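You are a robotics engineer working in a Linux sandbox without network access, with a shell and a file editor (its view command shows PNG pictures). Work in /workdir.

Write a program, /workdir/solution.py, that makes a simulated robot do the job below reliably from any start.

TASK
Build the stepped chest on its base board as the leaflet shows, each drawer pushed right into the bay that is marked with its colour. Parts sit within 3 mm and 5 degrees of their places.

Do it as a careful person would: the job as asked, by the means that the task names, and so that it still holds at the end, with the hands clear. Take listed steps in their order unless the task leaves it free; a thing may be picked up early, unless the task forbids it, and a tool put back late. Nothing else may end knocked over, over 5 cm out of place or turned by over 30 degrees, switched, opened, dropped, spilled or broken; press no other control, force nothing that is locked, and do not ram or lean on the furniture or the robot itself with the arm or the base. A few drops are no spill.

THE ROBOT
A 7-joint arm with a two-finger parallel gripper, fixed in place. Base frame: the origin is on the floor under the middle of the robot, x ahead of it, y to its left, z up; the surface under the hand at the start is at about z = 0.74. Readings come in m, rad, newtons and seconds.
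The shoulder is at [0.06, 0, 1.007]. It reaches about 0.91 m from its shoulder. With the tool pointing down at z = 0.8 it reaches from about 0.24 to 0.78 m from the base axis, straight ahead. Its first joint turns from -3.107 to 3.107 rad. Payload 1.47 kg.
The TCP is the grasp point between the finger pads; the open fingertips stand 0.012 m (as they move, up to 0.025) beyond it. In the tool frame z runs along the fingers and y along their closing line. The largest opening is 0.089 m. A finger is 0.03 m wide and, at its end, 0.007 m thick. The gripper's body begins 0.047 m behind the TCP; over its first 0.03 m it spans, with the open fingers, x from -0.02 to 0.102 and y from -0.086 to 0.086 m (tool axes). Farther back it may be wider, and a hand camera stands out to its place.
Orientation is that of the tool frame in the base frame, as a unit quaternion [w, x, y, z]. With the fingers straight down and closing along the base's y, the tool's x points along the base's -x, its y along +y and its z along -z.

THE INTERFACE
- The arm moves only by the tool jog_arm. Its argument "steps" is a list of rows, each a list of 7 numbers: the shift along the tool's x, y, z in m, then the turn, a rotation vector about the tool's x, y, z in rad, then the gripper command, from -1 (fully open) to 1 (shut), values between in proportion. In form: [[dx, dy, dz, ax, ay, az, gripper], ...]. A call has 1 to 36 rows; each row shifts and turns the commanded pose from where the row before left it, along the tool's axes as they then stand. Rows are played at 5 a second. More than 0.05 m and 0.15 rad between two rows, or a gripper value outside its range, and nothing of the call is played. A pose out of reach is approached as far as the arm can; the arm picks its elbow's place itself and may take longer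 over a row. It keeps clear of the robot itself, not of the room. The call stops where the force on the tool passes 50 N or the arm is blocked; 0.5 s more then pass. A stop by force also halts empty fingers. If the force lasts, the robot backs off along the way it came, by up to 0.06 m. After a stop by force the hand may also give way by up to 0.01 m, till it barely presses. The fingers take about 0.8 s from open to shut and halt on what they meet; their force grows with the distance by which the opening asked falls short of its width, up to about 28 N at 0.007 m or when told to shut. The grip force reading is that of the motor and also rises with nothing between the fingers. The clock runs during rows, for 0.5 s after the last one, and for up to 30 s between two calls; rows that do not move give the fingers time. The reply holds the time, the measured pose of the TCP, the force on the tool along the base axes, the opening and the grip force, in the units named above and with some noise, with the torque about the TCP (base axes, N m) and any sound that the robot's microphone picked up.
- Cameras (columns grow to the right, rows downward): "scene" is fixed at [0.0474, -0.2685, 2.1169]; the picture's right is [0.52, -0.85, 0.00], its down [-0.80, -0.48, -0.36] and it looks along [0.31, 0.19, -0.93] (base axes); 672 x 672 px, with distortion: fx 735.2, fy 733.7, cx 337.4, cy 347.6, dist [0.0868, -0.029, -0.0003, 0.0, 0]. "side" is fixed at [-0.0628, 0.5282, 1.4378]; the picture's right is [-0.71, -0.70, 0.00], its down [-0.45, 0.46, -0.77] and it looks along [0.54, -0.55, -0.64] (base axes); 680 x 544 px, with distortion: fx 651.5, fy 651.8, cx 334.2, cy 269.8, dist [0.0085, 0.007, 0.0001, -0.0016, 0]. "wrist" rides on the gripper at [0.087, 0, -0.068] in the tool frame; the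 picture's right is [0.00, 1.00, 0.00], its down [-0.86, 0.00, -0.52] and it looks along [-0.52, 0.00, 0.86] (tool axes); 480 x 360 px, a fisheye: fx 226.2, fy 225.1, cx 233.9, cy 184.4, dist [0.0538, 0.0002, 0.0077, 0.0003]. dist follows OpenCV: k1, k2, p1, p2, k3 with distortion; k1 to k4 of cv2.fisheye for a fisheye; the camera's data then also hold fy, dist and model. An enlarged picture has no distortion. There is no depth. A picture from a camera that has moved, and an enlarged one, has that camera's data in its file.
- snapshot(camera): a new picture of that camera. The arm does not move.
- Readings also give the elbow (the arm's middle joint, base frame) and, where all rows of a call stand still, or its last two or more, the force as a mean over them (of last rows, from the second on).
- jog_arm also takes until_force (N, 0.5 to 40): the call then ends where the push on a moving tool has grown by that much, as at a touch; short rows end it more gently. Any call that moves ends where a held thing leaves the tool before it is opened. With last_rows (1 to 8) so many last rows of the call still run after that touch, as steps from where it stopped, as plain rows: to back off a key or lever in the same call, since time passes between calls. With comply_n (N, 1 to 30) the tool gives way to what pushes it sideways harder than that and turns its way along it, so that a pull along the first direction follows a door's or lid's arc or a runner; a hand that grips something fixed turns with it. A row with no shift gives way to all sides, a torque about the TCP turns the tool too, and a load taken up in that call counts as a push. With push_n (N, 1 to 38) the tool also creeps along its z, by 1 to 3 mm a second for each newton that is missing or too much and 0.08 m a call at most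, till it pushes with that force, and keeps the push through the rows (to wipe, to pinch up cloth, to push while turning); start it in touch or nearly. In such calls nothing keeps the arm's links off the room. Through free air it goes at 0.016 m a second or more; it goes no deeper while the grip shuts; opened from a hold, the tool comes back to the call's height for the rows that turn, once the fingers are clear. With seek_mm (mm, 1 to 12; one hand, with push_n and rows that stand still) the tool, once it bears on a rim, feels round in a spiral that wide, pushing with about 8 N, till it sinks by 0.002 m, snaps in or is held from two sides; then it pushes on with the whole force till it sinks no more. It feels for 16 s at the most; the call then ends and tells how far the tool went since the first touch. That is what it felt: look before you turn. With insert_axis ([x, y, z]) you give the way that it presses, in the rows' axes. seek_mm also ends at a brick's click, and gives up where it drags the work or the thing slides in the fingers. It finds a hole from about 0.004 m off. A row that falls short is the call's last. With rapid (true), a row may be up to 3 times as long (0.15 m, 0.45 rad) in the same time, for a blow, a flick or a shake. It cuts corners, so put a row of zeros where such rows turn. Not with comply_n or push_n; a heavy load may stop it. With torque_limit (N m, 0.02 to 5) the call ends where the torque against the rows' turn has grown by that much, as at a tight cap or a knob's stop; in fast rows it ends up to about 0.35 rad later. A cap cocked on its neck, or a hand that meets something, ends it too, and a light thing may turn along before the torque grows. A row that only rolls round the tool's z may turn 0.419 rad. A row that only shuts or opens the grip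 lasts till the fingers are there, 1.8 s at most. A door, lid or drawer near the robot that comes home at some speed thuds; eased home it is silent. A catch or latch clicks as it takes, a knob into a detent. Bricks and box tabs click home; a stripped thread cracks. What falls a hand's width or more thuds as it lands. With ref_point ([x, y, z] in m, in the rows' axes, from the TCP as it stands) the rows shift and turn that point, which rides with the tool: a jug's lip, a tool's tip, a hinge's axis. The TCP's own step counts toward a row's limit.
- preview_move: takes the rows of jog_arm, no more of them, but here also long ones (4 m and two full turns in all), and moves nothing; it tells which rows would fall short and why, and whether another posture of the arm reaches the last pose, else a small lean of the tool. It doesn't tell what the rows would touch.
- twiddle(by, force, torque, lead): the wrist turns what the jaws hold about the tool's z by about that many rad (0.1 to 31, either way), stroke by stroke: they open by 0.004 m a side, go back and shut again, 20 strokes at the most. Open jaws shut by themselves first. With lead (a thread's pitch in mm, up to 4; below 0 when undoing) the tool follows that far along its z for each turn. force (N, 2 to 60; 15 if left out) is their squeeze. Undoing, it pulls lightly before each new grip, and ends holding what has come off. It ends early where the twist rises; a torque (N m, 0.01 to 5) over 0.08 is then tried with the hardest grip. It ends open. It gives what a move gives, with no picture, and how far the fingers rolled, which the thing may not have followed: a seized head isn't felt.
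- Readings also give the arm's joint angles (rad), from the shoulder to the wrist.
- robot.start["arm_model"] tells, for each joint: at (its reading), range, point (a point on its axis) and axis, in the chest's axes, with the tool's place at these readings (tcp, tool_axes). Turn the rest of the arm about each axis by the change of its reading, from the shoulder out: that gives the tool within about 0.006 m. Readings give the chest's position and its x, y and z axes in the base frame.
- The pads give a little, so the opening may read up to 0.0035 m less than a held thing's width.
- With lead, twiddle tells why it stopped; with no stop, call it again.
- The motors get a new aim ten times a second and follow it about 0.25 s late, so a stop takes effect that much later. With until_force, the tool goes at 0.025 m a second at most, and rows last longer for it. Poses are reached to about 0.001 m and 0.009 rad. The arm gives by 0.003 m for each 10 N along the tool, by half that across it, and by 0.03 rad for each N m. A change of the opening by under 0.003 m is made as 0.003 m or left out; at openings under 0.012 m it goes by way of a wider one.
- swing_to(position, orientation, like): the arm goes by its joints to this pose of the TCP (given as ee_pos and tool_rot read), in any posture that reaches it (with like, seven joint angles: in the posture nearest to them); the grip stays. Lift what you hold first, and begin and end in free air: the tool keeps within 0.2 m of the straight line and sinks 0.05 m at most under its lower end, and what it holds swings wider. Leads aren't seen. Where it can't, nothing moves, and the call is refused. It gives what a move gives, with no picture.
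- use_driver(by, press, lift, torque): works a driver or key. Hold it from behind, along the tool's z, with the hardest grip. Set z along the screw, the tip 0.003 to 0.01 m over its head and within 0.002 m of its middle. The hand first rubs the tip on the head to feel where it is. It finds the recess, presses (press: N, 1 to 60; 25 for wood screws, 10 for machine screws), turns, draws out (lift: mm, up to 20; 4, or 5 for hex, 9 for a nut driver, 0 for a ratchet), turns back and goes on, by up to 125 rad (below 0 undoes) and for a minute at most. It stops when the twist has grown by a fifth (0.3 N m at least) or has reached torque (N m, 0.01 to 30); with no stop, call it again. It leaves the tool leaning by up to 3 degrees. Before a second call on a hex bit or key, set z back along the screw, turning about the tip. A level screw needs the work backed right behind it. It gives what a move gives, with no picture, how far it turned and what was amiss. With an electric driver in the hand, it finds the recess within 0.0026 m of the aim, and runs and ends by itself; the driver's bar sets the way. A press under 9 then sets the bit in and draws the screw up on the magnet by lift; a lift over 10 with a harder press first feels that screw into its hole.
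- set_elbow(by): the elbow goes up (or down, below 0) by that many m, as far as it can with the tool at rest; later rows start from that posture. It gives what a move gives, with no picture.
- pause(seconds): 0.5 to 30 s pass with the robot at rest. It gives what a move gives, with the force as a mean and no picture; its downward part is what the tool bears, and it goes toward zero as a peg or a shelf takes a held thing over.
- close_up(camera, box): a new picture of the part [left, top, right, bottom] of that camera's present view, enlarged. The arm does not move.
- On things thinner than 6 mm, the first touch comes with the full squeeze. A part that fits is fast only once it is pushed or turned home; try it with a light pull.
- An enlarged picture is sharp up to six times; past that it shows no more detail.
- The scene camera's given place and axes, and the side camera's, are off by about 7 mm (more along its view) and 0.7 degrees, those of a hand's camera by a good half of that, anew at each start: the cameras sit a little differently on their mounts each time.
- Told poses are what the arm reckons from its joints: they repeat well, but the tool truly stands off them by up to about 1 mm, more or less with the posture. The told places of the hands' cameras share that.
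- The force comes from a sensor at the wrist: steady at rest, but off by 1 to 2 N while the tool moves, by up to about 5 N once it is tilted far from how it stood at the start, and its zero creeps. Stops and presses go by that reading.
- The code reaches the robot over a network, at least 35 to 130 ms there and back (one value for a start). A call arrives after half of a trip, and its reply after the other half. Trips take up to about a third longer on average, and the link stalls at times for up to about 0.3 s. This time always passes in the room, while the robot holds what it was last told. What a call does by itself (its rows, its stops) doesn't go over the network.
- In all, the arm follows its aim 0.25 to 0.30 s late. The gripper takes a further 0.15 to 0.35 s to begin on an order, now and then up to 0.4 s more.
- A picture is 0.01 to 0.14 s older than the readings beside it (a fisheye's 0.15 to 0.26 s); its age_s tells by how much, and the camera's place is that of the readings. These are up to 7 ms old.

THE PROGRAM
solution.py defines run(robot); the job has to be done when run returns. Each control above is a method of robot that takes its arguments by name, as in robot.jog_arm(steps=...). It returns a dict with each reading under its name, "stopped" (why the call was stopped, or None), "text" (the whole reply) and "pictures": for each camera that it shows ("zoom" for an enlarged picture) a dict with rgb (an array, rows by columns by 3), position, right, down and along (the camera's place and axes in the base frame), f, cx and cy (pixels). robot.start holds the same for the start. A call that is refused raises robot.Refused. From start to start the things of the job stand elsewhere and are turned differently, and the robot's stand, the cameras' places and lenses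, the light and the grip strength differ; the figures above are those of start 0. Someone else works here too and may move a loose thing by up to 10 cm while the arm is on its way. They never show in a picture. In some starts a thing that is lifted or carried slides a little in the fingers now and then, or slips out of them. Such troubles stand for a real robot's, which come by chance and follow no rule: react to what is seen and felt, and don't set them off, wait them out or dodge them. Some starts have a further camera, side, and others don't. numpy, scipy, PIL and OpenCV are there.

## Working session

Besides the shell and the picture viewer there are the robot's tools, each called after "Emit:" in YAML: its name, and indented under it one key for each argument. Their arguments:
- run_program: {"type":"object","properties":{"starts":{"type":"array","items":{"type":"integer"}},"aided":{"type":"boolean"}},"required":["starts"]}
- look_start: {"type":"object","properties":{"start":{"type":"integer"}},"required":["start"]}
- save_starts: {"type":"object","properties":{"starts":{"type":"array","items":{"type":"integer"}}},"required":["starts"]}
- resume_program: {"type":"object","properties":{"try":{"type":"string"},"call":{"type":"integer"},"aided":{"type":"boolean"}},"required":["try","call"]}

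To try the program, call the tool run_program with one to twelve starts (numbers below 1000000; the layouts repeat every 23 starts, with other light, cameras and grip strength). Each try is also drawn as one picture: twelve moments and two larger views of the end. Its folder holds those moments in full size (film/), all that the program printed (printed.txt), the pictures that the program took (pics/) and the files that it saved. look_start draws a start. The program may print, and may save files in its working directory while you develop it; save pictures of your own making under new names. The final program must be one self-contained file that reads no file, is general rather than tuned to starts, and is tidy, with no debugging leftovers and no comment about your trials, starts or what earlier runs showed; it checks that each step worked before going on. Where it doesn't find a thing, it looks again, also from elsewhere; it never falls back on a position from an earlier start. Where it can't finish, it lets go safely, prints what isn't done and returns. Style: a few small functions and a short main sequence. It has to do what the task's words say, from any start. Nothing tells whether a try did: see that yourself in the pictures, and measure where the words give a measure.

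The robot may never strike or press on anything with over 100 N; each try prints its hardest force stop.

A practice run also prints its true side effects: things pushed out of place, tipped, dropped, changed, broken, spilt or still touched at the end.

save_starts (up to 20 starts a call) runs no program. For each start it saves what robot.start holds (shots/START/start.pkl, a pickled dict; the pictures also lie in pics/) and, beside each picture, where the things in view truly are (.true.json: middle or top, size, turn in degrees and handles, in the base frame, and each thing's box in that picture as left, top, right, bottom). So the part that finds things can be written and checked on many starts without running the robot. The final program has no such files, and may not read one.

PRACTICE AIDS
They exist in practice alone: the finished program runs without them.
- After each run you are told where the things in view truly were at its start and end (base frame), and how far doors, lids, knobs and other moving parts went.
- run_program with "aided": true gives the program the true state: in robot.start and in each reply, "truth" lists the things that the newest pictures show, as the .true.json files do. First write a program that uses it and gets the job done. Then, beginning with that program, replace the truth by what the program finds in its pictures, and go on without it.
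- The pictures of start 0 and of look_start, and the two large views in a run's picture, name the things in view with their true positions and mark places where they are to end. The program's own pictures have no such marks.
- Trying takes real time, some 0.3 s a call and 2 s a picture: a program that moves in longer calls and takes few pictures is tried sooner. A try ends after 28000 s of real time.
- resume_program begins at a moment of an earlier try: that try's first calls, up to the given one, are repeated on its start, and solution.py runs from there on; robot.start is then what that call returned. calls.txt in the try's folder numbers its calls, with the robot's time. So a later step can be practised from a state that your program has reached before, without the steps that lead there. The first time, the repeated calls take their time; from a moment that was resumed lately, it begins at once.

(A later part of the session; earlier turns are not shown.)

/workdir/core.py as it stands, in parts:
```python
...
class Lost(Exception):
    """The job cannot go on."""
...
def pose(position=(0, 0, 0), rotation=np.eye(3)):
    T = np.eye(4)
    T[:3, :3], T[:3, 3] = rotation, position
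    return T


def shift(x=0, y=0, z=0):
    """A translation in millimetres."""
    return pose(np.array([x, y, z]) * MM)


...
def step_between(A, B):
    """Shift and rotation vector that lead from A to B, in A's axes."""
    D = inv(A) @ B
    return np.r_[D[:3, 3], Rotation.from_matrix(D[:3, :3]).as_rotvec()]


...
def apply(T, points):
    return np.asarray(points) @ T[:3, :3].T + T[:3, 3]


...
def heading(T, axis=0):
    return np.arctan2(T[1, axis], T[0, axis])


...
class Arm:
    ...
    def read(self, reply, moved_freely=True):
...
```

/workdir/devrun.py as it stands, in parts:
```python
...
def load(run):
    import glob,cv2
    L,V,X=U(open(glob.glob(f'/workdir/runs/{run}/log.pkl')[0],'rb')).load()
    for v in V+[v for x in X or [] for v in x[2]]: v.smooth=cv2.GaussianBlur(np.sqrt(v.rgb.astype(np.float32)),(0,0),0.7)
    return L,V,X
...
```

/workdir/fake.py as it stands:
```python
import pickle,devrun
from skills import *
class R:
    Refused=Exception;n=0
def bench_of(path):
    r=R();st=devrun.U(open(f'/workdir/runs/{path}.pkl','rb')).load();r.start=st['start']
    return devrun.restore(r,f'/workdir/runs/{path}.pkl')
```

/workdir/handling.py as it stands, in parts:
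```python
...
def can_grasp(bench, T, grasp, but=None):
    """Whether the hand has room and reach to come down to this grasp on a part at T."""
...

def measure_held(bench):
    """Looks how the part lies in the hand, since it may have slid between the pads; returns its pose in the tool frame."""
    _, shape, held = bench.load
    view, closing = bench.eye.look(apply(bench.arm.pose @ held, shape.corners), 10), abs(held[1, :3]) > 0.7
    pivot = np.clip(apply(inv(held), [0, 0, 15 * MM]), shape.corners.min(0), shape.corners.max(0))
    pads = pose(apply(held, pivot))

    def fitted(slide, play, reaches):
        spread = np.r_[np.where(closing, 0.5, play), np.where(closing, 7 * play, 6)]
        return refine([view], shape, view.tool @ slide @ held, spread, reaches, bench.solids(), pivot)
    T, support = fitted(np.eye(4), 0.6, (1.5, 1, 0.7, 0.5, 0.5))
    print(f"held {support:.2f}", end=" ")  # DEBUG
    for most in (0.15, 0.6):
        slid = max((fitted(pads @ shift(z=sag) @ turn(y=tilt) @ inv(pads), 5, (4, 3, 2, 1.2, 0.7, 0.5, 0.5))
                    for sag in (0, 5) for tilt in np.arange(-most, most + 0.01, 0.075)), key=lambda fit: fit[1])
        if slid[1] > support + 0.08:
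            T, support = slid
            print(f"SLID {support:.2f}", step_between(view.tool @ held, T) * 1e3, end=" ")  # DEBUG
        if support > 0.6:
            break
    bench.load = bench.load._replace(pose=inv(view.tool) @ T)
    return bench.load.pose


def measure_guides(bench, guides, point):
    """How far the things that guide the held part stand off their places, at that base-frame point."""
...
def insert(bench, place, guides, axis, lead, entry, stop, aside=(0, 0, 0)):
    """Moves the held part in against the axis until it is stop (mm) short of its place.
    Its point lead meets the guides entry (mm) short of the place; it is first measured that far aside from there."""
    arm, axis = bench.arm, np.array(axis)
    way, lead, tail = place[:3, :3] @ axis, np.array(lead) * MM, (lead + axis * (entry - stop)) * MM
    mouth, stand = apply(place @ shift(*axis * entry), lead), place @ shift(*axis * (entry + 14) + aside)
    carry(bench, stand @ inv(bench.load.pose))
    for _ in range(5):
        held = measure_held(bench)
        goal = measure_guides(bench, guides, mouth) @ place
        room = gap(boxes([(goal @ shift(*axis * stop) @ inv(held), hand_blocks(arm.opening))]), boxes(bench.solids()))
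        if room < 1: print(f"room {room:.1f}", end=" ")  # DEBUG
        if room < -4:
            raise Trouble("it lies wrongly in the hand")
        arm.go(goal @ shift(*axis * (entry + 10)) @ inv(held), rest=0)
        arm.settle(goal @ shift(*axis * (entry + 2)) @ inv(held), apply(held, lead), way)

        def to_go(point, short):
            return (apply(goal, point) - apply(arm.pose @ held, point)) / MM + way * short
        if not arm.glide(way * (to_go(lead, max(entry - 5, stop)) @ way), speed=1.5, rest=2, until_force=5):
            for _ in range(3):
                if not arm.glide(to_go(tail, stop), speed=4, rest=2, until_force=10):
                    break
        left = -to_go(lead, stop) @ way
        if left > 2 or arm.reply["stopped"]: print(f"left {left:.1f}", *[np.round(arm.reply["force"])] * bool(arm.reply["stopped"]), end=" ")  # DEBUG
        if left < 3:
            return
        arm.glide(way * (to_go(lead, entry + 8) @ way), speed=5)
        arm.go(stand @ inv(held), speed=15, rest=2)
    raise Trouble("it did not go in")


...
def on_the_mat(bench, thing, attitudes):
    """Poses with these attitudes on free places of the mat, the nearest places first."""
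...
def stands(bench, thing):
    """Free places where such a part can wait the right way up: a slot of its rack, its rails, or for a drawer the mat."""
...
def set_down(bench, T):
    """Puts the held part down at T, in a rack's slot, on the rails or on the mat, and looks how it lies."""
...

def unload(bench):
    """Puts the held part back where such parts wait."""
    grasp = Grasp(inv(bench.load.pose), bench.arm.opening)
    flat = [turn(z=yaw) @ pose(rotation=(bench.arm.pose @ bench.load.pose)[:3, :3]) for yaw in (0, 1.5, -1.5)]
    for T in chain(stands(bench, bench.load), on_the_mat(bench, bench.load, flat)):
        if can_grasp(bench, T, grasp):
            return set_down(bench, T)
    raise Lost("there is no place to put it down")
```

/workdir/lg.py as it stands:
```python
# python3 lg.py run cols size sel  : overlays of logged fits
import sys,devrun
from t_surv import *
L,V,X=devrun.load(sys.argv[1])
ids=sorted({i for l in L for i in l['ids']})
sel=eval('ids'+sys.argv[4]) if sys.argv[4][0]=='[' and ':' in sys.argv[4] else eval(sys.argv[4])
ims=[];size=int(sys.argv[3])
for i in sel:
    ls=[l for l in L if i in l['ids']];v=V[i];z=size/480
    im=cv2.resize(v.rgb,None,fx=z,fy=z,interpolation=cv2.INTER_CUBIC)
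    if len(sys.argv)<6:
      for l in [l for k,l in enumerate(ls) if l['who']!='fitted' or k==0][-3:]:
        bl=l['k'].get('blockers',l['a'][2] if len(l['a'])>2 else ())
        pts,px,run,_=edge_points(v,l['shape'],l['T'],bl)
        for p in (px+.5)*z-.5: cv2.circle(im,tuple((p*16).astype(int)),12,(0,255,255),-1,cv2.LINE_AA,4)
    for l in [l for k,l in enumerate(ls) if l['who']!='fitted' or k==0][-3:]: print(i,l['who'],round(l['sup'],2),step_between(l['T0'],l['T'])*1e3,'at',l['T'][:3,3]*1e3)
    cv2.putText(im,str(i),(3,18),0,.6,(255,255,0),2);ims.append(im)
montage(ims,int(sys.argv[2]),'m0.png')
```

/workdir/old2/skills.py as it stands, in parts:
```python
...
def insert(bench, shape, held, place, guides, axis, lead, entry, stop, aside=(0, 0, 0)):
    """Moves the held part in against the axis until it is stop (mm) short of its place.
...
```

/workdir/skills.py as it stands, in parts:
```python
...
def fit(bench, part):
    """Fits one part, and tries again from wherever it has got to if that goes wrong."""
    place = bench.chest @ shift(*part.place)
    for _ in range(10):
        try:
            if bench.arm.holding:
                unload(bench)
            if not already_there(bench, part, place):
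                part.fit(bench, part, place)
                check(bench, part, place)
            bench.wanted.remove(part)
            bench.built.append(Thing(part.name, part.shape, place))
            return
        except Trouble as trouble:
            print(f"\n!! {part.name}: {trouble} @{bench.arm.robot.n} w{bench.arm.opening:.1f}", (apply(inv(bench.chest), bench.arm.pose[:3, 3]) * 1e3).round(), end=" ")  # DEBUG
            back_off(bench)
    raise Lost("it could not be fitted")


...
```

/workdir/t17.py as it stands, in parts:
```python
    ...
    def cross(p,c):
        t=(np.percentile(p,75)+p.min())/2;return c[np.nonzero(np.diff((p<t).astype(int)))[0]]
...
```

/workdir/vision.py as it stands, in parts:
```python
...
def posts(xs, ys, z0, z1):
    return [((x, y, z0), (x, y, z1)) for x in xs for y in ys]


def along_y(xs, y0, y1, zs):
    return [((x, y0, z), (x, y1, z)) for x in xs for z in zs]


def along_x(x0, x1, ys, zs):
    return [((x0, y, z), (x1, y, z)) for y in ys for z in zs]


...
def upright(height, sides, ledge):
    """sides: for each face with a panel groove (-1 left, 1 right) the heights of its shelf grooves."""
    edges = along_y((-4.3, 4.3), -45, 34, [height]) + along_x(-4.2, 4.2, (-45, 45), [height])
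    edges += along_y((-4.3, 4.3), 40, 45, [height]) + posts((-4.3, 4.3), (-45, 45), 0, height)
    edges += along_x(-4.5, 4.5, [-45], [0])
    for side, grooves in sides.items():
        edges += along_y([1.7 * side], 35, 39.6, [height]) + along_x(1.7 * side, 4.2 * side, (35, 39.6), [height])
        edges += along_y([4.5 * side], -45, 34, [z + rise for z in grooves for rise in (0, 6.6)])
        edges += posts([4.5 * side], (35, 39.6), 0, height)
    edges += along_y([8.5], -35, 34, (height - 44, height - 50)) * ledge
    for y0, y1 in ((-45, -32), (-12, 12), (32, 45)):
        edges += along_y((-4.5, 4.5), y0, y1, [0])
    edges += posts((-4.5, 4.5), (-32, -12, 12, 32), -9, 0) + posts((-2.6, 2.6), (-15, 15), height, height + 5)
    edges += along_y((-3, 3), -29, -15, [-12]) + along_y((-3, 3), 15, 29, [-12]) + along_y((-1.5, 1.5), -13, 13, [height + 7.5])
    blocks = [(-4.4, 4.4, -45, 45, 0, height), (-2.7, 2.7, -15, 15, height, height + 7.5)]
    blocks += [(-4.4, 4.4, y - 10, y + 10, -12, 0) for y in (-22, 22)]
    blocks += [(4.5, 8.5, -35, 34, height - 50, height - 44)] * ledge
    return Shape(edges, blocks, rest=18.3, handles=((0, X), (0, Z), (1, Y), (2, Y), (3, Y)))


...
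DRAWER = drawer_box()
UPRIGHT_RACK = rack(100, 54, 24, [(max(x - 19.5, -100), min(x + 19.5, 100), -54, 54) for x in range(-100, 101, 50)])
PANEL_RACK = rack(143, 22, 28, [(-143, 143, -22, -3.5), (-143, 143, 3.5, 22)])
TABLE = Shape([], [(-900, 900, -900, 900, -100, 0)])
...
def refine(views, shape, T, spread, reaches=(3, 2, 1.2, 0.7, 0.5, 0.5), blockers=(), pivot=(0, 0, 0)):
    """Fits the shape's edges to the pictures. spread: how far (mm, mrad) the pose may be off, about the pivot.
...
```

Emit:
run_program:
  starts: [4]

```text
start 4: the program ran to its end; ended at 875 s after 665 calls; force stops 0; side effects: chest upright is still touched; picture: runs/023_start4/film.png
truly, at the start (base frame, m): tall end upright middle [0.724, 0.332, 0.819], turned -102.0 degrees; tall inner upright middle [0.704, 0.232, 0.819], turned -102.0 degrees; medium upright middle [0.734, 0.379, 0.797], turned -102.0 degrees; short upright middle [0.714, 0.283, 0.775], turned -102.0 degrees; tall back panel middle [0.668, -0.298, 0.807], turned -90.0 degrees; medium back panel middle [0.669, -0.228, 0.787], turned -90.0 degrees; short back panel middle [0.668, -0.368, 0.775], turned -90.0 degrees; wide top board middle [0.373, 0.389, 0.764], turned -81.0 degrees; narrow top board middle [0.389, 0.287, 0.764], turned -81.0 degrees; narrow top board middle [0.403, 0.195, 0.764], turned -81.0 degrees; crest strip middle [0.668, -0.438, 0.77], turned -90.0 degrees; blue chest drawer middle [0.549, -0.27, 0.758], turned -78.0 degrees; shelf board middle [0.582, 0.393, 0.763], turned -106.0 degrees; blue chest drawer middle [0.412, -0.121, 0.758], turned -75.0 degrees; shelf board middle [0.558, 0.312, 0.763], turned -106.0 degrees; blue chest drawer middle [0.434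, -0.404, 0.758], turned -73.0 degrees
truly, at the end (base frame, m): tall end upright middle [0.566, 0.105, 0.819], turned -90.0 degrees; tall inner upright middle [0.566, 0.046, 0.819], turned -90.0 degrees; medium upright middle [0.725, 0.33, 0.827], turned -101.0 degrees; short upright middle [0.715, 0.283, 0.775], turned -102.0 degrees; tall back panel middle [0.668, -0.298, 0.807], turned -90.0 degrees; medium back panel middle [0.669, -0.228, 0.787], turned -90.0 degrees; short back panel middle [0.668, -0.368, 0.775], turned -90.0 degrees; wide top board middle [0.373, 0.389, 0.764], turned -81.0 degrees; narrow top board middle [0.389, 0.287, 0.764], turned -81.0 degrees; narrow top board middle [0.403, 0.195, 0.764], turned -81.0 degrees; crest strip middle [0.668, -0.438, 0.77], turned -90.0 degrees; blue chest drawer middle [0.549, -0.27, 0.758], turned -78.0 degrees; shelf board middle [0.582, 0.393, 0.763], turned -106.0 degrees; blue chest drawer middle [0.412, -0.121, 0.758], turned -75.0 degrees; shelf board middle [0.558, 0.312, 0.763], turned -106.0 degrees; blue chest drawer middle [0.434, -0.404, 0.758], turned -73.0 degrees
  rack 0.95 0.96 0.81 0.92  rack 0.95 0.93 0.66 0.85  lacks [] spots 22
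cp0@46
tall end  0.86 c20h0 held 0.85 ok 0.86 1.1 [-0.3  0.4 -0. ] cp1@67 v16
tall inne 0.90 c17h0 held 0.98 ok 0.87 0.8 [-0.7  0.1 -0.2] cp2@91 v20
medium up 0.87 c27h40 held 0.82 room 0.0 left 13.5 [-0.  1.  1.] held 0.82 SLID 0.92 [-0.3 -2.4  1.4  6.9  2.2 -0.4] room -0.1 left 11.4 [-0.  1.  1.] held 0.88 room 0.2 left 10.5 [-0.  0.  1.] held 0.88 room 0.1 left 3.2 held 0.92 room 0.4 left 10.9 [0. 1. 0.] 
!! medium upright: it did not go in @156 w8.9 [ 29.   1. 112.] c24h60 held 0.86 left 3.4 held 0.92 left 3.8 held 0.87 left 3.7 held 0.84 left 3.7 held 0.86 left 3.7 
!! medium upright: it did not go in @213 w8.9 [-312.  159.  117.] c3h0 held 0.87 left 3.3 held 0.87 left 3.7 held 0.88 left 3.4 held 0.90 left 3.4 held 0.88 left 3.6 
!! medium upright: it did not go in @270 w8.9 [-313.  159.  117.] c3h0 held 0.87 left 3.6 held 0.89 left 3.5 held 0.88 left 3.6 held 0.88 left 3.2 held 0.89 left 3.4 
!! medium upright: it did not go in @329 w8.9 [-312.  159.  117.] c3h0 held 0.86 left 3.3 held 0.87 left 3.4 held 0.88 left 3.3 held 0.89 left 3.2 held 0.88 left 3.4 
!! medium upright: it did not go in @385 w8.9 [-312.  158.  117.] c3h0 held 0.88 left 3.3 held 0.86 left 3.5 held 0.85 left 3.5 held 0.88 left 9.1 held 0.86 left 3.6 
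!! medium upright: it did not go in @441 w8.9 [-313.  159.  116.] c3h0 held 0.86 left 3.6 held 0.85 left 3.6 held 0.85 left 3.7 held 0.84 left 7.7 held 0.83 left 7.7 
!! medium upright: it did not go in @509 w8.9 [-312.  160.  115.] c3h0 held 0.80 left 7.1 held 0.81 left 7.1 held 0.86 left 6.5 held 0.82 SLID 0.93 [ 0.3  2.3  1.5 28.2 -2.5 -0.6] left 3.3 held 0.91 left 3.4 
!! medium upright: it did not go in @558 w8.9 [-312.  160.  116.] c3h0 held 0.92 left 3.4 held 0.89 left 3.6 held 0.88 left 3.3 held 0.86 left 3.5 held 0.91 left 3.4 
!! medium upright: it did not go in @608 w8.9 [-312.  159.  115.] c3h0 held 0.88 left 3.3 held 0.85 left 3.8 held 0.88 left 3.5 held 0.91 left 3.5 held 0.91 left 3.7 
!! medium upright: it did not go in @665 w8.9 [-312.  160.  114.] TROUBLE it could not be fitted
cpx@ 665
cpu 69
```

```bash
cd /workdir; sed -n '/^9[2-9] \|^1[0-2][0-9] /p' runs/023_start4/trace.txt | sed 's/ q[-0-9. ]* w/ w/' | cut -c1-170; python3 lg.py 023_start4 3 500 '[17,18,21,22,23,24]'
```

```text
92 jog_arm take/grip/travel p[ 562.9   47.2 1069. ] w21.1 F[0.1 0.2 0.2]  
93 swing_to grip/travel/swing p[ 537.6  272.6 1069.9] w21.1 F[-0.1  0.   0.3]  
94 jog_arm take/grip/travel p[730.1 382.4 896.5] w21.1 F[-0.1  0.5  0.4]  
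96 jog_arm fit_upright/take/grip p[732.6 381.  876.8] w21.1 F[-0.1  0.5 -0.2]  
97 jog_arm fit_upright/take/grip p[732.1 380.9 847.2] w21.1 F[0.1 0.3 0.3]  
98 jog_arm take/grip/set_opening p[732.1 380.8 846.9] w8.9 F[0.  0.5 0.5]  
99 jog_arm fit_upright/take/grip p[732.2 381.  882.1] w8.9 F[ 0.   0.5 -0.1]  
101 jog_arm fit_upright/insert/carry p[561.3  -9.3 873.6] w8.9 F[-0.1  0.6 -0.3]  
104 jog_arm fit/fit_upright/insert p[561.6  -9.2 868.6] w8.9 F[ 0.   0.5 -0.1]  
105 jog_arm fit_upright/insert/settle p[561.5  -9.2 860.6] w8.9 F[0.  0.9 0. ]  
106 jog_arm fit_upright/insert/settle p[561.8  -8.2 860.6] w8.9 F[0.1 0.6 0. ]  
107 jog_arm fit_upright/insert/settle p[562.9  -7.3 860.4] w8.9 F[ 0.   0.6 -0.2]  
108 jog_arm fit_upright/insert/settle p[561.7  -8.7 860.5] w8.9 F[ 0.   0.8 -0.2]  
109 jog_arm fit_upright/insert/settle p[561.8  -8.7 860.5] w8.9 F[ 0.   0.7 -0.1]  
110 jog_arm fit_upright/insert/glide p[561.6  -7.9 858.5] w8.9 F[-0.1  0.8  0.6] stopped in row 4: the force on the tool changed by as much as was asked; the commanded po
111 jog_arm fit_upright/insert/glide p[561.7  -8.5 866. ] w8.9 F[ 0.1  0.6 -0.2]  
112 jog_arm fit/fit_upright/insert p[562.7 -10.2 872.6] w8.9 F[-0.1  0.8 -0.2]  
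115 jog_arm fit/fit_upright/insert p[564.9  -9.6 866.3] w8.9 F[0.  0.6 0. ]  
116 jog_arm fit_upright/insert/settle p[564.9  -9.6 859.3] w8.9 F[ 0.2  0.6 -0.2]  
117 jog_arm fit_upright/insert/settle p[564.8  -8.2 859.1] w8.9 F[ 0.   0.5 -0.2]  
118 jog_arm fit_upright/insert/glide p[564.7  -8.1 854.9] w8.9 F[-0.5  0.6  0.7] stopped in row 6: the force on the tool changed by as much as was asked; the commanded po
119 jog_arm fit_upright/insert/glide p[564.6  -8.4 865. ] w8.9 F[ 0.1  0.6 -0.2]  
120 jog_arm fit/fit_upright/insert p[564.6  -9.4 870.8] w8.9 F[-0.1  0.6 -0.1]  
123 jog_arm fit/fit_upright/insert p[565.   -8.5 866.5] w8.9 F[-0.2  0.6  0. ]  
124 jog_arm fit_upright/insert/settle p[564.5  -8.7 858.8] w8.9 F[-0.1  0.5  0.1]  
125 jog_arm fit_upright/insert/settle p[565.7  -8.8 858.7] w8.9 F[0.  0.6 0. ]  
126 jog_arm fit_upright/insert/settle p[565.7  -8.8 858.7] w8.9 F[ 0.1  0.6 -0.1]  
127 jog_arm fit_upright/insert/settle p[564.5  -8.2 859.4] w8.9 F[-0.1  0.6 -0.1]  
128 jog_arm fit_upright/insert/settle p[564.8  -9.1 859.3] w8.9 F[ 0.1  0.6 -0.1]  
129 jog_arm fit_upright/insert/glide p[564.8  -8.4 854. ] w9.2 F[-0.5  0.4  0.8] stopped in row 6: the force on the tool changed by as much as was asked; the commanded po
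17 fitted 0.98 [ 0.2  0.2  0.6  0.1 -1.9  2.2] at [565.1  46.4 785.8]
18 measure_guides 0.0 [0. 0. 0. 0. 0. 0.] at [565.   19.4 758.9]
21 fitted 0.82 [ 0.1  0.1  0.4 -0.2 -1.9  2. ] at [564.3  -9.5 785.6]
22 measure_guides 0.96 [-0.7 -0.1 -0.3 -0.  -0.6  0.5] at [564.9  20.1 758.6]
23 fitted 0.82 [ 0.  -0.1  0.1 -0.1 -1.4  1.7] at [566.3 -10.4 784.8]
24 measure_guides 1.0 [-0.9 -0.  -0.3 -0.3 -0.8  0.5] at [565.   20.2 758.6]
```

View /workdir/m0.png

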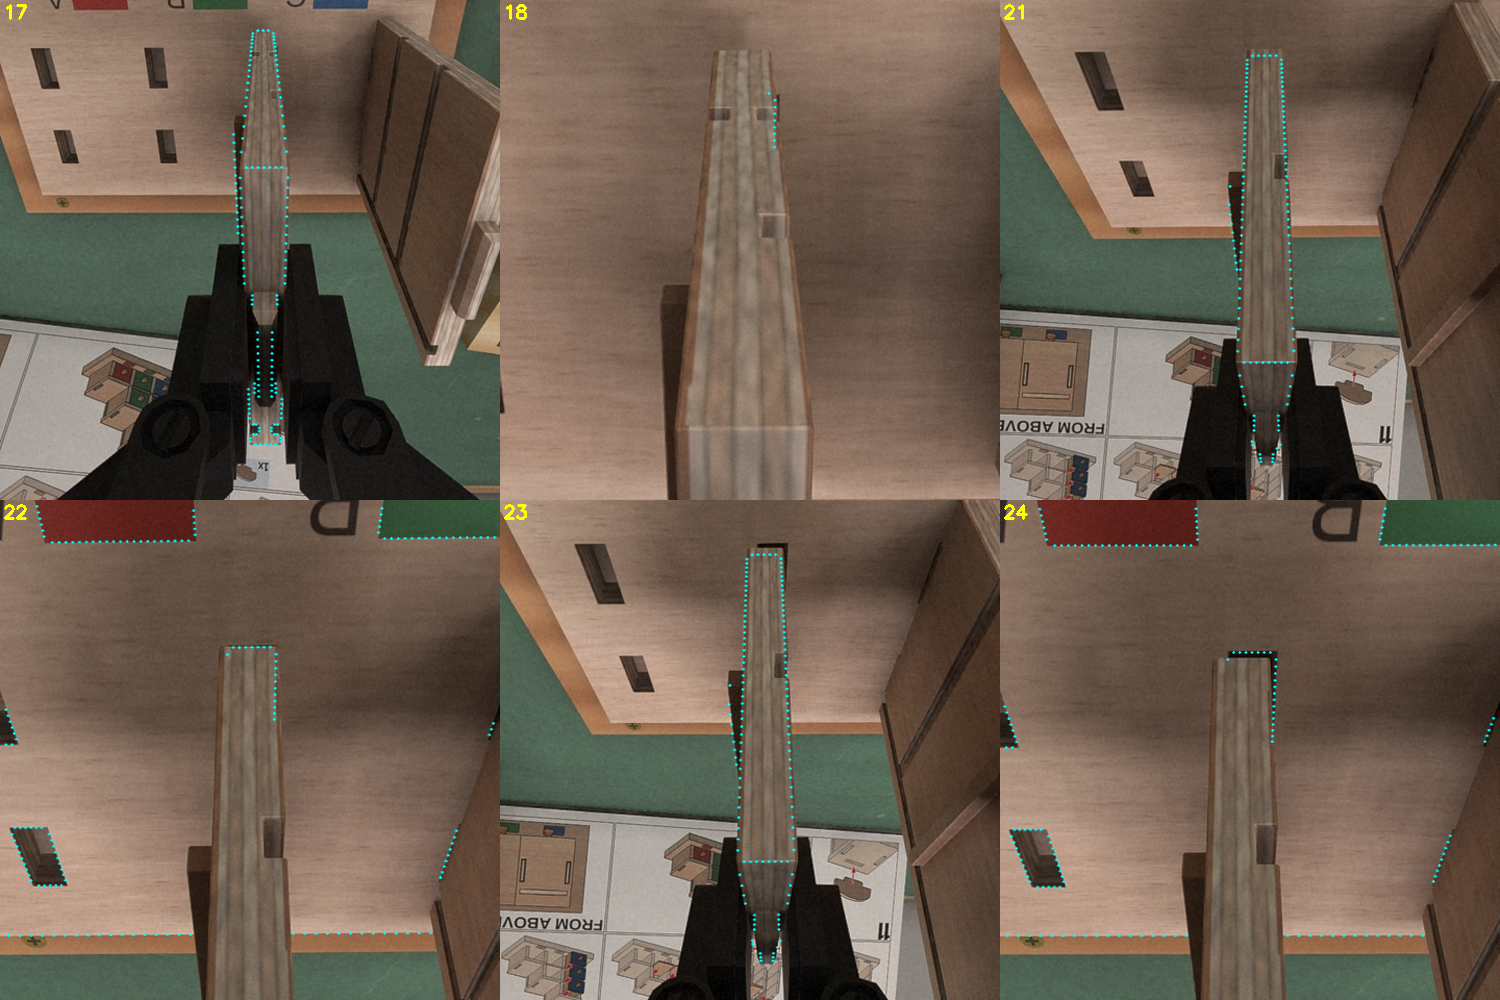

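```bash
cd /workdir; python3 lg.py 023_start4 3 530 '[12,16,20]'; python3 - <<'E'
import sys;sys.path.insert(0,'/workdir')
import fake
from skills import *
b=fake.bench_of('023_start4/cp0')
for t in b.stock[-8:]: print(t.name,(apply(t.pose,t.shape.middle)*1e3).round(1),np.degrees(heading(t.pose)).round(1))
E
```

```text
12 grip 0.86 [ 0.1  1.3  0.2  0.1 -0.  -3.7] at [725.  332.5 759.3]
16 grip 0.9 [-0.1  0.1 -0.1  0.  -0.   1.9] at [703.8 234.2 759.1]
20 grip 0.87 [ 0.2  2.1 -0.3  0.   0.   1.3] at [735.2 380.3 758.7]
tall end upright [723.5 332.6 819.9] -101.5
tall inner upright [703.2 232.1 820. ] -101.6
medium upright [732.8 379.2 797.7] -101.6
short upright [713.8 283.  775.7] -101.6
tall back panel [ 668.9 -298.2  807.4] -90.5
medium back panel [ 669.1 -228.3  787.4] -90.2
short back panel [ 670.  -369.9  775.5] -90.3
crest strip [ 668.  -438.9  770.9] -90.6
```

View /workdir/m0.png

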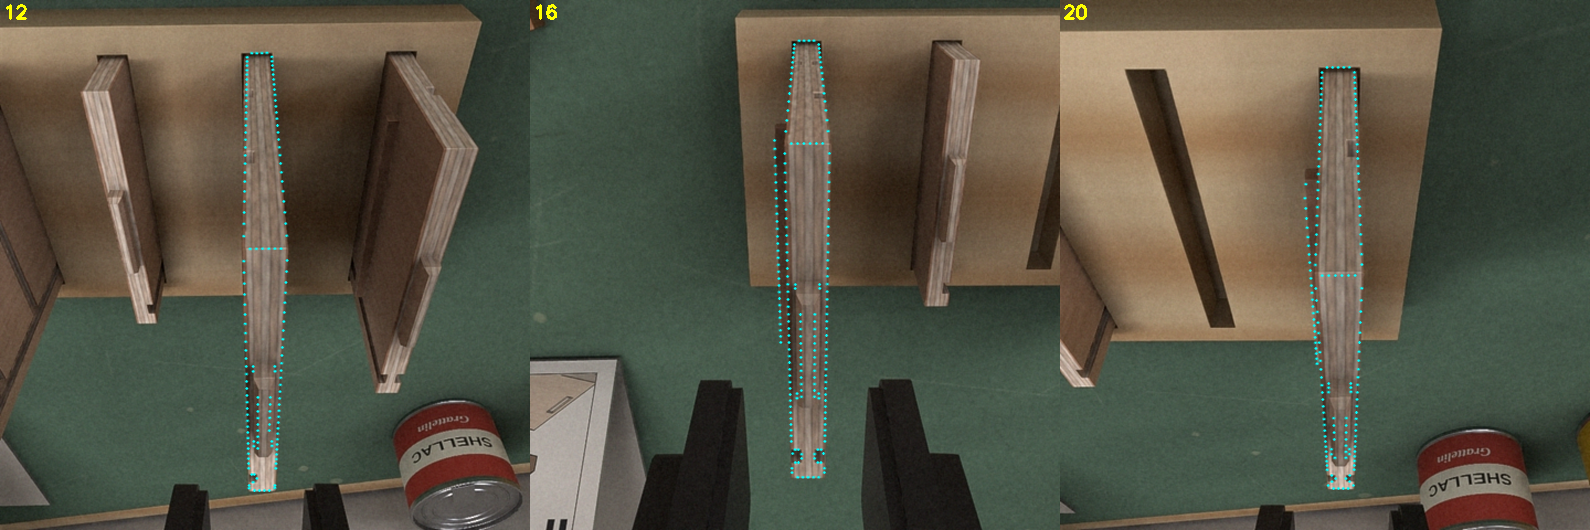

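```bash
cd /workdir; python3 - <<'E'
s=open('vision.py').read()
s=s.replace("[(max(x - 19.5, -100), min(x + 19.5, 100), -54, 54) for x in range(-100, 101, 50)])","[(max(x - 19.5, -100), min(x + 19.5, 100), -54, 54) for x in range(-100, 101, 50)]\n                    + [(-100, 100, -54, -46), (-100, 100, 46, 54)])")
s=s.replace("[(-143, 143, -22, -3.5), (-143, 143, 3.5, 22)])","[(-143, 143, -22, -3), (-143, 143, 3, 22)]\n                  + [(x - 3, x + 3, -3, 3) for x in range(-140, 141, 70)])")
s=s.replace('''        edges += posts([4.5 * side], (35, 39.6), 0, height)
    edges += along_y([8.5], -35, 34, (height - 44, height - 50)) * ledge
''','''        edges += along_x(1.5 * side, 4.5 * side, [-45], [z + rise for z in grooves for rise in (0, 6.6)])
        edges += posts([4.5 * side], (35, 39.6), 0, height)
    edges += (along_y([8.5], -35, 34, (height - 44, height - 50)) + along_x(4.5, 8.5, [-35], (height - 44, height - 50))) * ledge
    edges += along_x(-2.6, 2.6, (-15, 15), [height])
''')
open('vision.py','w').write(s)
s=open('handling.py').read()
s=s.replace('''    for _ in range(5):
        held = measure_held(bench)
        goal = measure_guides(bench, guides, mouth) @ place
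''','''    for nudge in (0, 0, 1.2, -1.2, 2.4, -2.4):
        held = measure_held(bench)
        goal = shift(*nudge * np.cross(way, arm.pose[:3, 1])) @ measure_guides(bench, guides, mouth) @ place
''')
s=s.replace("        if left < 3:\n","        if left < (3 if 0 < entry < 10 else 5):\n")
open('handling.py','w').write(s)
E
cat > t18.py <<'E'
import devrun,sys,fake
from skills import *
from t_surv import draw,montage
L,V,X=devrun.load('023_start4');b=fake.bench_of('023_start4/cp0')
for i in (12,16,20):
    l=[l for l in L if i in l['ids']][0];bl=[(t.pose,t.shape.blocks) for t in b.fixtures]
    T,s=refine([V[i]],l['shape'],l['T0'],*l['a'],blockers=bl);print(i,round(s,2),step_between(l['T0'],T)*1e3)
for i in (13,17,21,23,25,27):
  o=[]
  for l in [l for l in L if i in l['ids']][:11:1]:
    T,s=refine([V[i]],l['shape'],l['T0'],*l['a']);o.append((s,step_between([l for l in L if i in l['ids']][0]['T0'],T)*1e3))
  print(i,round(o[0][0],2),o[0][1],'|',*[f'{s:.2f} {d[1:4]}' for s,d in sorted(o[1:],key=lambda x:-x[0])[:4]])
E
python3 t18.py
```

```text
12 0.85 [ 0.1  1.3  0.2  0.   0.  -3.1]
16 0.89 [-0.1  0.5 -0.3  0.  -0.   1.7]
20 0.79 [ 0.2  1.2  0.1  0.1 -0.   1.7]
13 0.91 [ 0.5 -0.7  0.5 -2.2 -4.5  2.4] | 0.91 [-0.8  0.6 -1.7] 0.91 [-0.8  0.6 -2.3] 0.91 [-0.8  0.5 -2.9] 0.91 [-0.8  0.6 -1.9]
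17 0.93 [ 0.2  0.6  0.4  1.3 -2.   2.1] | 0.93 [0.6 0.5 1.5] 0.93 [0.7 0.4 2.9] 0.85 [ -2.6  -1.6 -37.3] 0.85 [ 0.8 -2.7 -7.5]
21 0.79 [ 0.1 -0.5 -0.  -0.8 -2.2  1.6] | 0.94 [-2.  1. -3.] 0.92 [-1.9  1.1 -2.3] 0.90 [-2.1  0.8 -9.2] 0.87 [-1.7  1.3  3.2]
23 0.76 [ 0.  -0.   0.1 -0.1 -1.3  1.9] | 0.89 [-2.   0.7 -0.8] 0.88 [-2.1  0.5 -5.4] 0.87 [-2.1  0.5 -4.5] 0.87 [-2.1  0.6 -2.9]
25 0.8 [-0.   0.2  0.1  0.3 -0.4  0.1] | 0.85 [  0.2  -0.8 -12.8] 0.85 [  0.2  -0.9 -13.9] 0.84 [ 0.3 -0.7 -9.2] 0.84 [ 0.4 -0.6 -7.1]
27 0.83 [-0.   0.2  0.1  0.2  0.8 -0. ] | 0.89 [  0.2  -0.7 -10.3] 0.89 [  0.1  -0.9 -13.7] 0.87 [  0.2  -0.8 -11.3] 0.87 [  0.   -1.1 -18.3]
```

```bash
cd /workdir; python3 - <<'E'
s=open('handling.py').read()
s=s.replace("def measure_held(bench):","def measure_held(bench, trust=0.08):").replace("if slid[1] > support + 0.08:","if slid[1] > support + trust:")
s=s.replace('''    for nudge in (0, 0, 1.2, -1.2, 2.4, -2.4):
        held = measure_held(bench)
''','''    for trust, nudge in ((0.08, 0), (0.02, 0), (0.08, 1.2), (0.08, -1.2), (0.08, 2.4), (0.08, -2.4)):
        held = measure_held(bench, trust)
''')
s=s.replace("if room < 1: print","if room < -1: print")
s=s.replace('''    for T in chain(stands(bench, bench.load), on_the_mat(bench, bench.load, flat)):
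        if can_grasp(bench, T, grasp):
            return set_down(bench, T)
    raise Lost("there is no place to put it down")''','''    places = chain(stands(bench, bench.load) if neatly else [], on_the_mat(bench, bench.load, flat))
    for T in places:
        if can_grasp(bench, T, grasp):
            return set_down(bench, T)
    raise Lost("there is no place to put it down")''').replace('''def unload(bench):
    """Puts the held part back where such parts wait."""''','''def unload(bench, neatly):
    """Puts the held part back where such parts wait, or else on the mat."""''')
open('handling.py','w').write(s)
s=open('skills.py').read()
s=s.replace("    for _ in range(10):\n        try:","    for attempt in range(10):\n        try:").replace("unload(bench)","unload(bench, neatly=attempt % 3)")
open('skills.py','w').write(s)
E
```

```text
(no output)
```

Emit:
run_program:
  starts: [4]

```text
start 4: the program ran to its end; ended at 1200 s after 757 calls; force stops 0; side effects: none; picture: runs/024_start4/film.png
truly, at the start (base frame, m): tall end upright middle [0.724, 0.332, 0.819], turned -102.0 degrees; tall inner upright middle [0.704, 0.232, 0.819], turned -102.0 degrees; medium upright middle [0.734, 0.379, 0.797], turned -102.0 degrees; short upright middle [0.714, 0.283, 0.775], turned -102.0 degrees; tall back panel middle [0.668, -0.298, 0.807], turned -90.0 degrees; medium back panel middle [0.669, -0.228, 0.787], turned -90.0 degrees; short back panel middle [0.668, -0.368, 0.775], turned -90.0 degrees; wide top board middle [0.373, 0.389, 0.764], turned -81.0 degrees; narrow top board middle [0.389, 0.287, 0.764], turned -81.0 degrees; narrow top board middle [0.403, 0.195, 0.764], turned -81.0 degrees; crest strip middle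 [0.668, -0.438, 0.77], turned -90.0 degrees; blue chest drawer middle [0.549, -0.27, 0.758], turned -78.0 degrees; shelf board middle [0.582, 0.393, 0.763], turned -106.0 degrees; blue chest drawer middle [0.412, -0.121, 0.758], turned -75.0 degrees; shelf board middle [0.558, 0.312, 0.763], turned -106.0 degrees; blue chest drawer middle [0.434, -0.404, 0.758], turned -73.0 degrees
truly, at the end (base frame, m): tall end upright middle [0.566, 0.106, 0.819], turned -90.0 degrees; tall inner upright middle [0.566, 0.047, 0.819], turned -90.0 degrees; medium upright middle [0.565, -0.011, 0.797], turned -90.0 degrees; short upright middle [0.565, -0.066, 0.775], turned -90.0 degrees; tall back panel middle [0.603, 0.077, 0.821], turned -90.0 degrees; medium back panel middle [0.603, 0.02, 0.799], turned -90.0 degrees; short back panel middle [0.603, -0.037, 0.777], turned 90.0 degrees; wide top board middle [0.566, 0.077, 0.888], turned -90.0 degrees; narrow top board middle [0.566, 0.015, 0.844], turned -91.0 degrees; narrow top board middle [0.566, -0.042, 0.8], turned -91.0 degrees; crest strip middle [0.699, 0.088, 0.743], turned 89.0 degrees; blue chest drawer middle [0.554, 0.077, 0.864], turned -90.0 degrees; shelf board middle [0.562, 0.077, 0.843], turned -90.0 degrees; blue chest drawer middle [0.555, 0.077, 0.82], turned -90.0 degrees; shelf board middle [0.561, 0.077, 0.799], turned -90.0 degrees; blue chest drawer middle [0.555, 0.077, 0.776], turned -90.0 degrees
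 0.86 SLID 0.95 [ 0.5  0.2  1.1  3.  -1.4  0.5] left 2.1 ok 0.74 1.7 [-0.  1.  0.] cp6@204 v38
short bac 0.78 c23h0 held 0.85 SLID 0.96 [ 1.3 -0.   1.2  1.  -3.8  0.7] left 2.1 ok 0.95 0.8 [ 0.  -0.6 -0. ] cp7@229 v42
narrow to 1.00 c21h80 held 1.00 ok 1.00 1.1 [-0.5 -0.4  0.2] cp8@258 v46
narrow to 1.00 c22h100 held 0.68 SLID 0.89 [  0.3  -0.6   1.9 -44.   -0.4   2.1] ok 1.00 1.3 [-0.4 -1.   0.2] cp9@287 v50
wide top  1.00 c27h0 held 0.98 left 2.1 ok 0.99 1.1 [-0.7 -0.   0.1] cp10@309 v54
shelf boa 0.95 c17h0 held 1.00 push 0.9 ok 0.97 0.7 [-0.  -0.2  0.4] cp11@334 v58
shelf boa 0.90 c23h0 held 1.00 push -0.2 ok 1.00 0.9 [ 0.  -0.1  0.6] cp12@365 v62
shelf boa 0.95 c16h0 held 0.97 push 0.0 ok 0.97 0.8 [-0.  -0.2  0.5] cp13@391 v66
left bay  0.89 c27h20 held 0.79 SLID 0.98 [-0.2  1.7 -0.3  2.2 -1.3  2.6] push -0.2 ok 0.85 4.2 [-1.1 -3.2  2.3] cp14@416 v70
left bay  0.89 c15h0 held 0.82 SLID 0.91 [ 0.   2.  -0.4  5.1 -0.1  0. ] push -0.1 ok 0.95 0.9 [-0.5 -0.6 -0.2] cp15@445 v74
left bay  0.95 c24h20 held 0.76 SLID 0.86 [ 0.3  1.9 -0.2  4.8  0.2 -2.2] push 1.0 ok 1.00 2.0 [-0.7 -1.7  0.3] cp16@473 v78
middle ba 0.98 c23h20 held 0.81 SLID 0.92 [ 0.1  1.9 -0.5  3.3 -0.1 -1. ] push 0.0 ok 0.61 3.4 [-1.2 -2.5  1.9] cp17@497 v82
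middle ba 0.90 c18h0 held 0.89 push 1.1 ok 1.00 4.0 [ 0.  -3.9 -0.1] cp18@526 v86
right bay 0.91 c13h0 held 0.82 SLID 0.98 [-0.1  1.9 -0.3  5.8 -1.9  2.7] push 0.3 ok 0.76 2.7 [-0.5 -1.8  1.3] cp19@550 v90
crest str 0.91 c35h0 held 0.75 SLID 1.00 [ 2.6 -0.1  2.2  0.3 -5.3 -1.4] left 3.2 held 0.92 SLID 0.98 [  4.4   0.2   0.5   0.4 -73.4   0.9] left 9.9 [-0.  1.  1.] held 0.96 left 9.8 [-0.  1.  1.] held 0.96 left 10.0 [-0.  1.  1.] held 0.93 left 9.8 [-0.  1.  1.] held 0.94 left 10.4 [-0.  1.  1.] 
!! crest strip: it did not go in @614 w5.9 [-58.  58. 187.] c7h0 held 1.00 left 3.8 [-0.  1.  1.] exam 0.73 0.69 0.69 0.75 [-62. 151.  -1.] [0.06, -0.07, 1.0] crest str 0.76 c14h0 held 0.71 left 10.6 [-0.  1.  1.] held 0.64 SLID 0.77 [  4.    0.    0.3  -0.  -53.2   0.1] left 10.0 [-1.  1.  1.] held 0.81 left 10.1 [-1.  1.  1.] held 0.80 left 10.2 [-1.  1.  1.] held 0.80 left 9.9 [-1.  1.  2.] held 0.80 left 10.2 [-1.  1.  1.] 
!! crest strip: it did not go in @704 w5.9 [-59.  58. 189.] c7h0 held 0.69 SLID 0.85 [  -1.1    0.1    1.8    0.3 -152.5    0.8] 
!! crest strip: the arm did not arrive (out of reach) @724 w13.9 [-54. 145.  56.] hunt0 0.95 exam 0.73 0.52 0.54 0.78 [-68. 133. -14.] [0.02, -1.0, -0.02] TROUBLE no drag yet
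cpx@ 757
cpu 67
```

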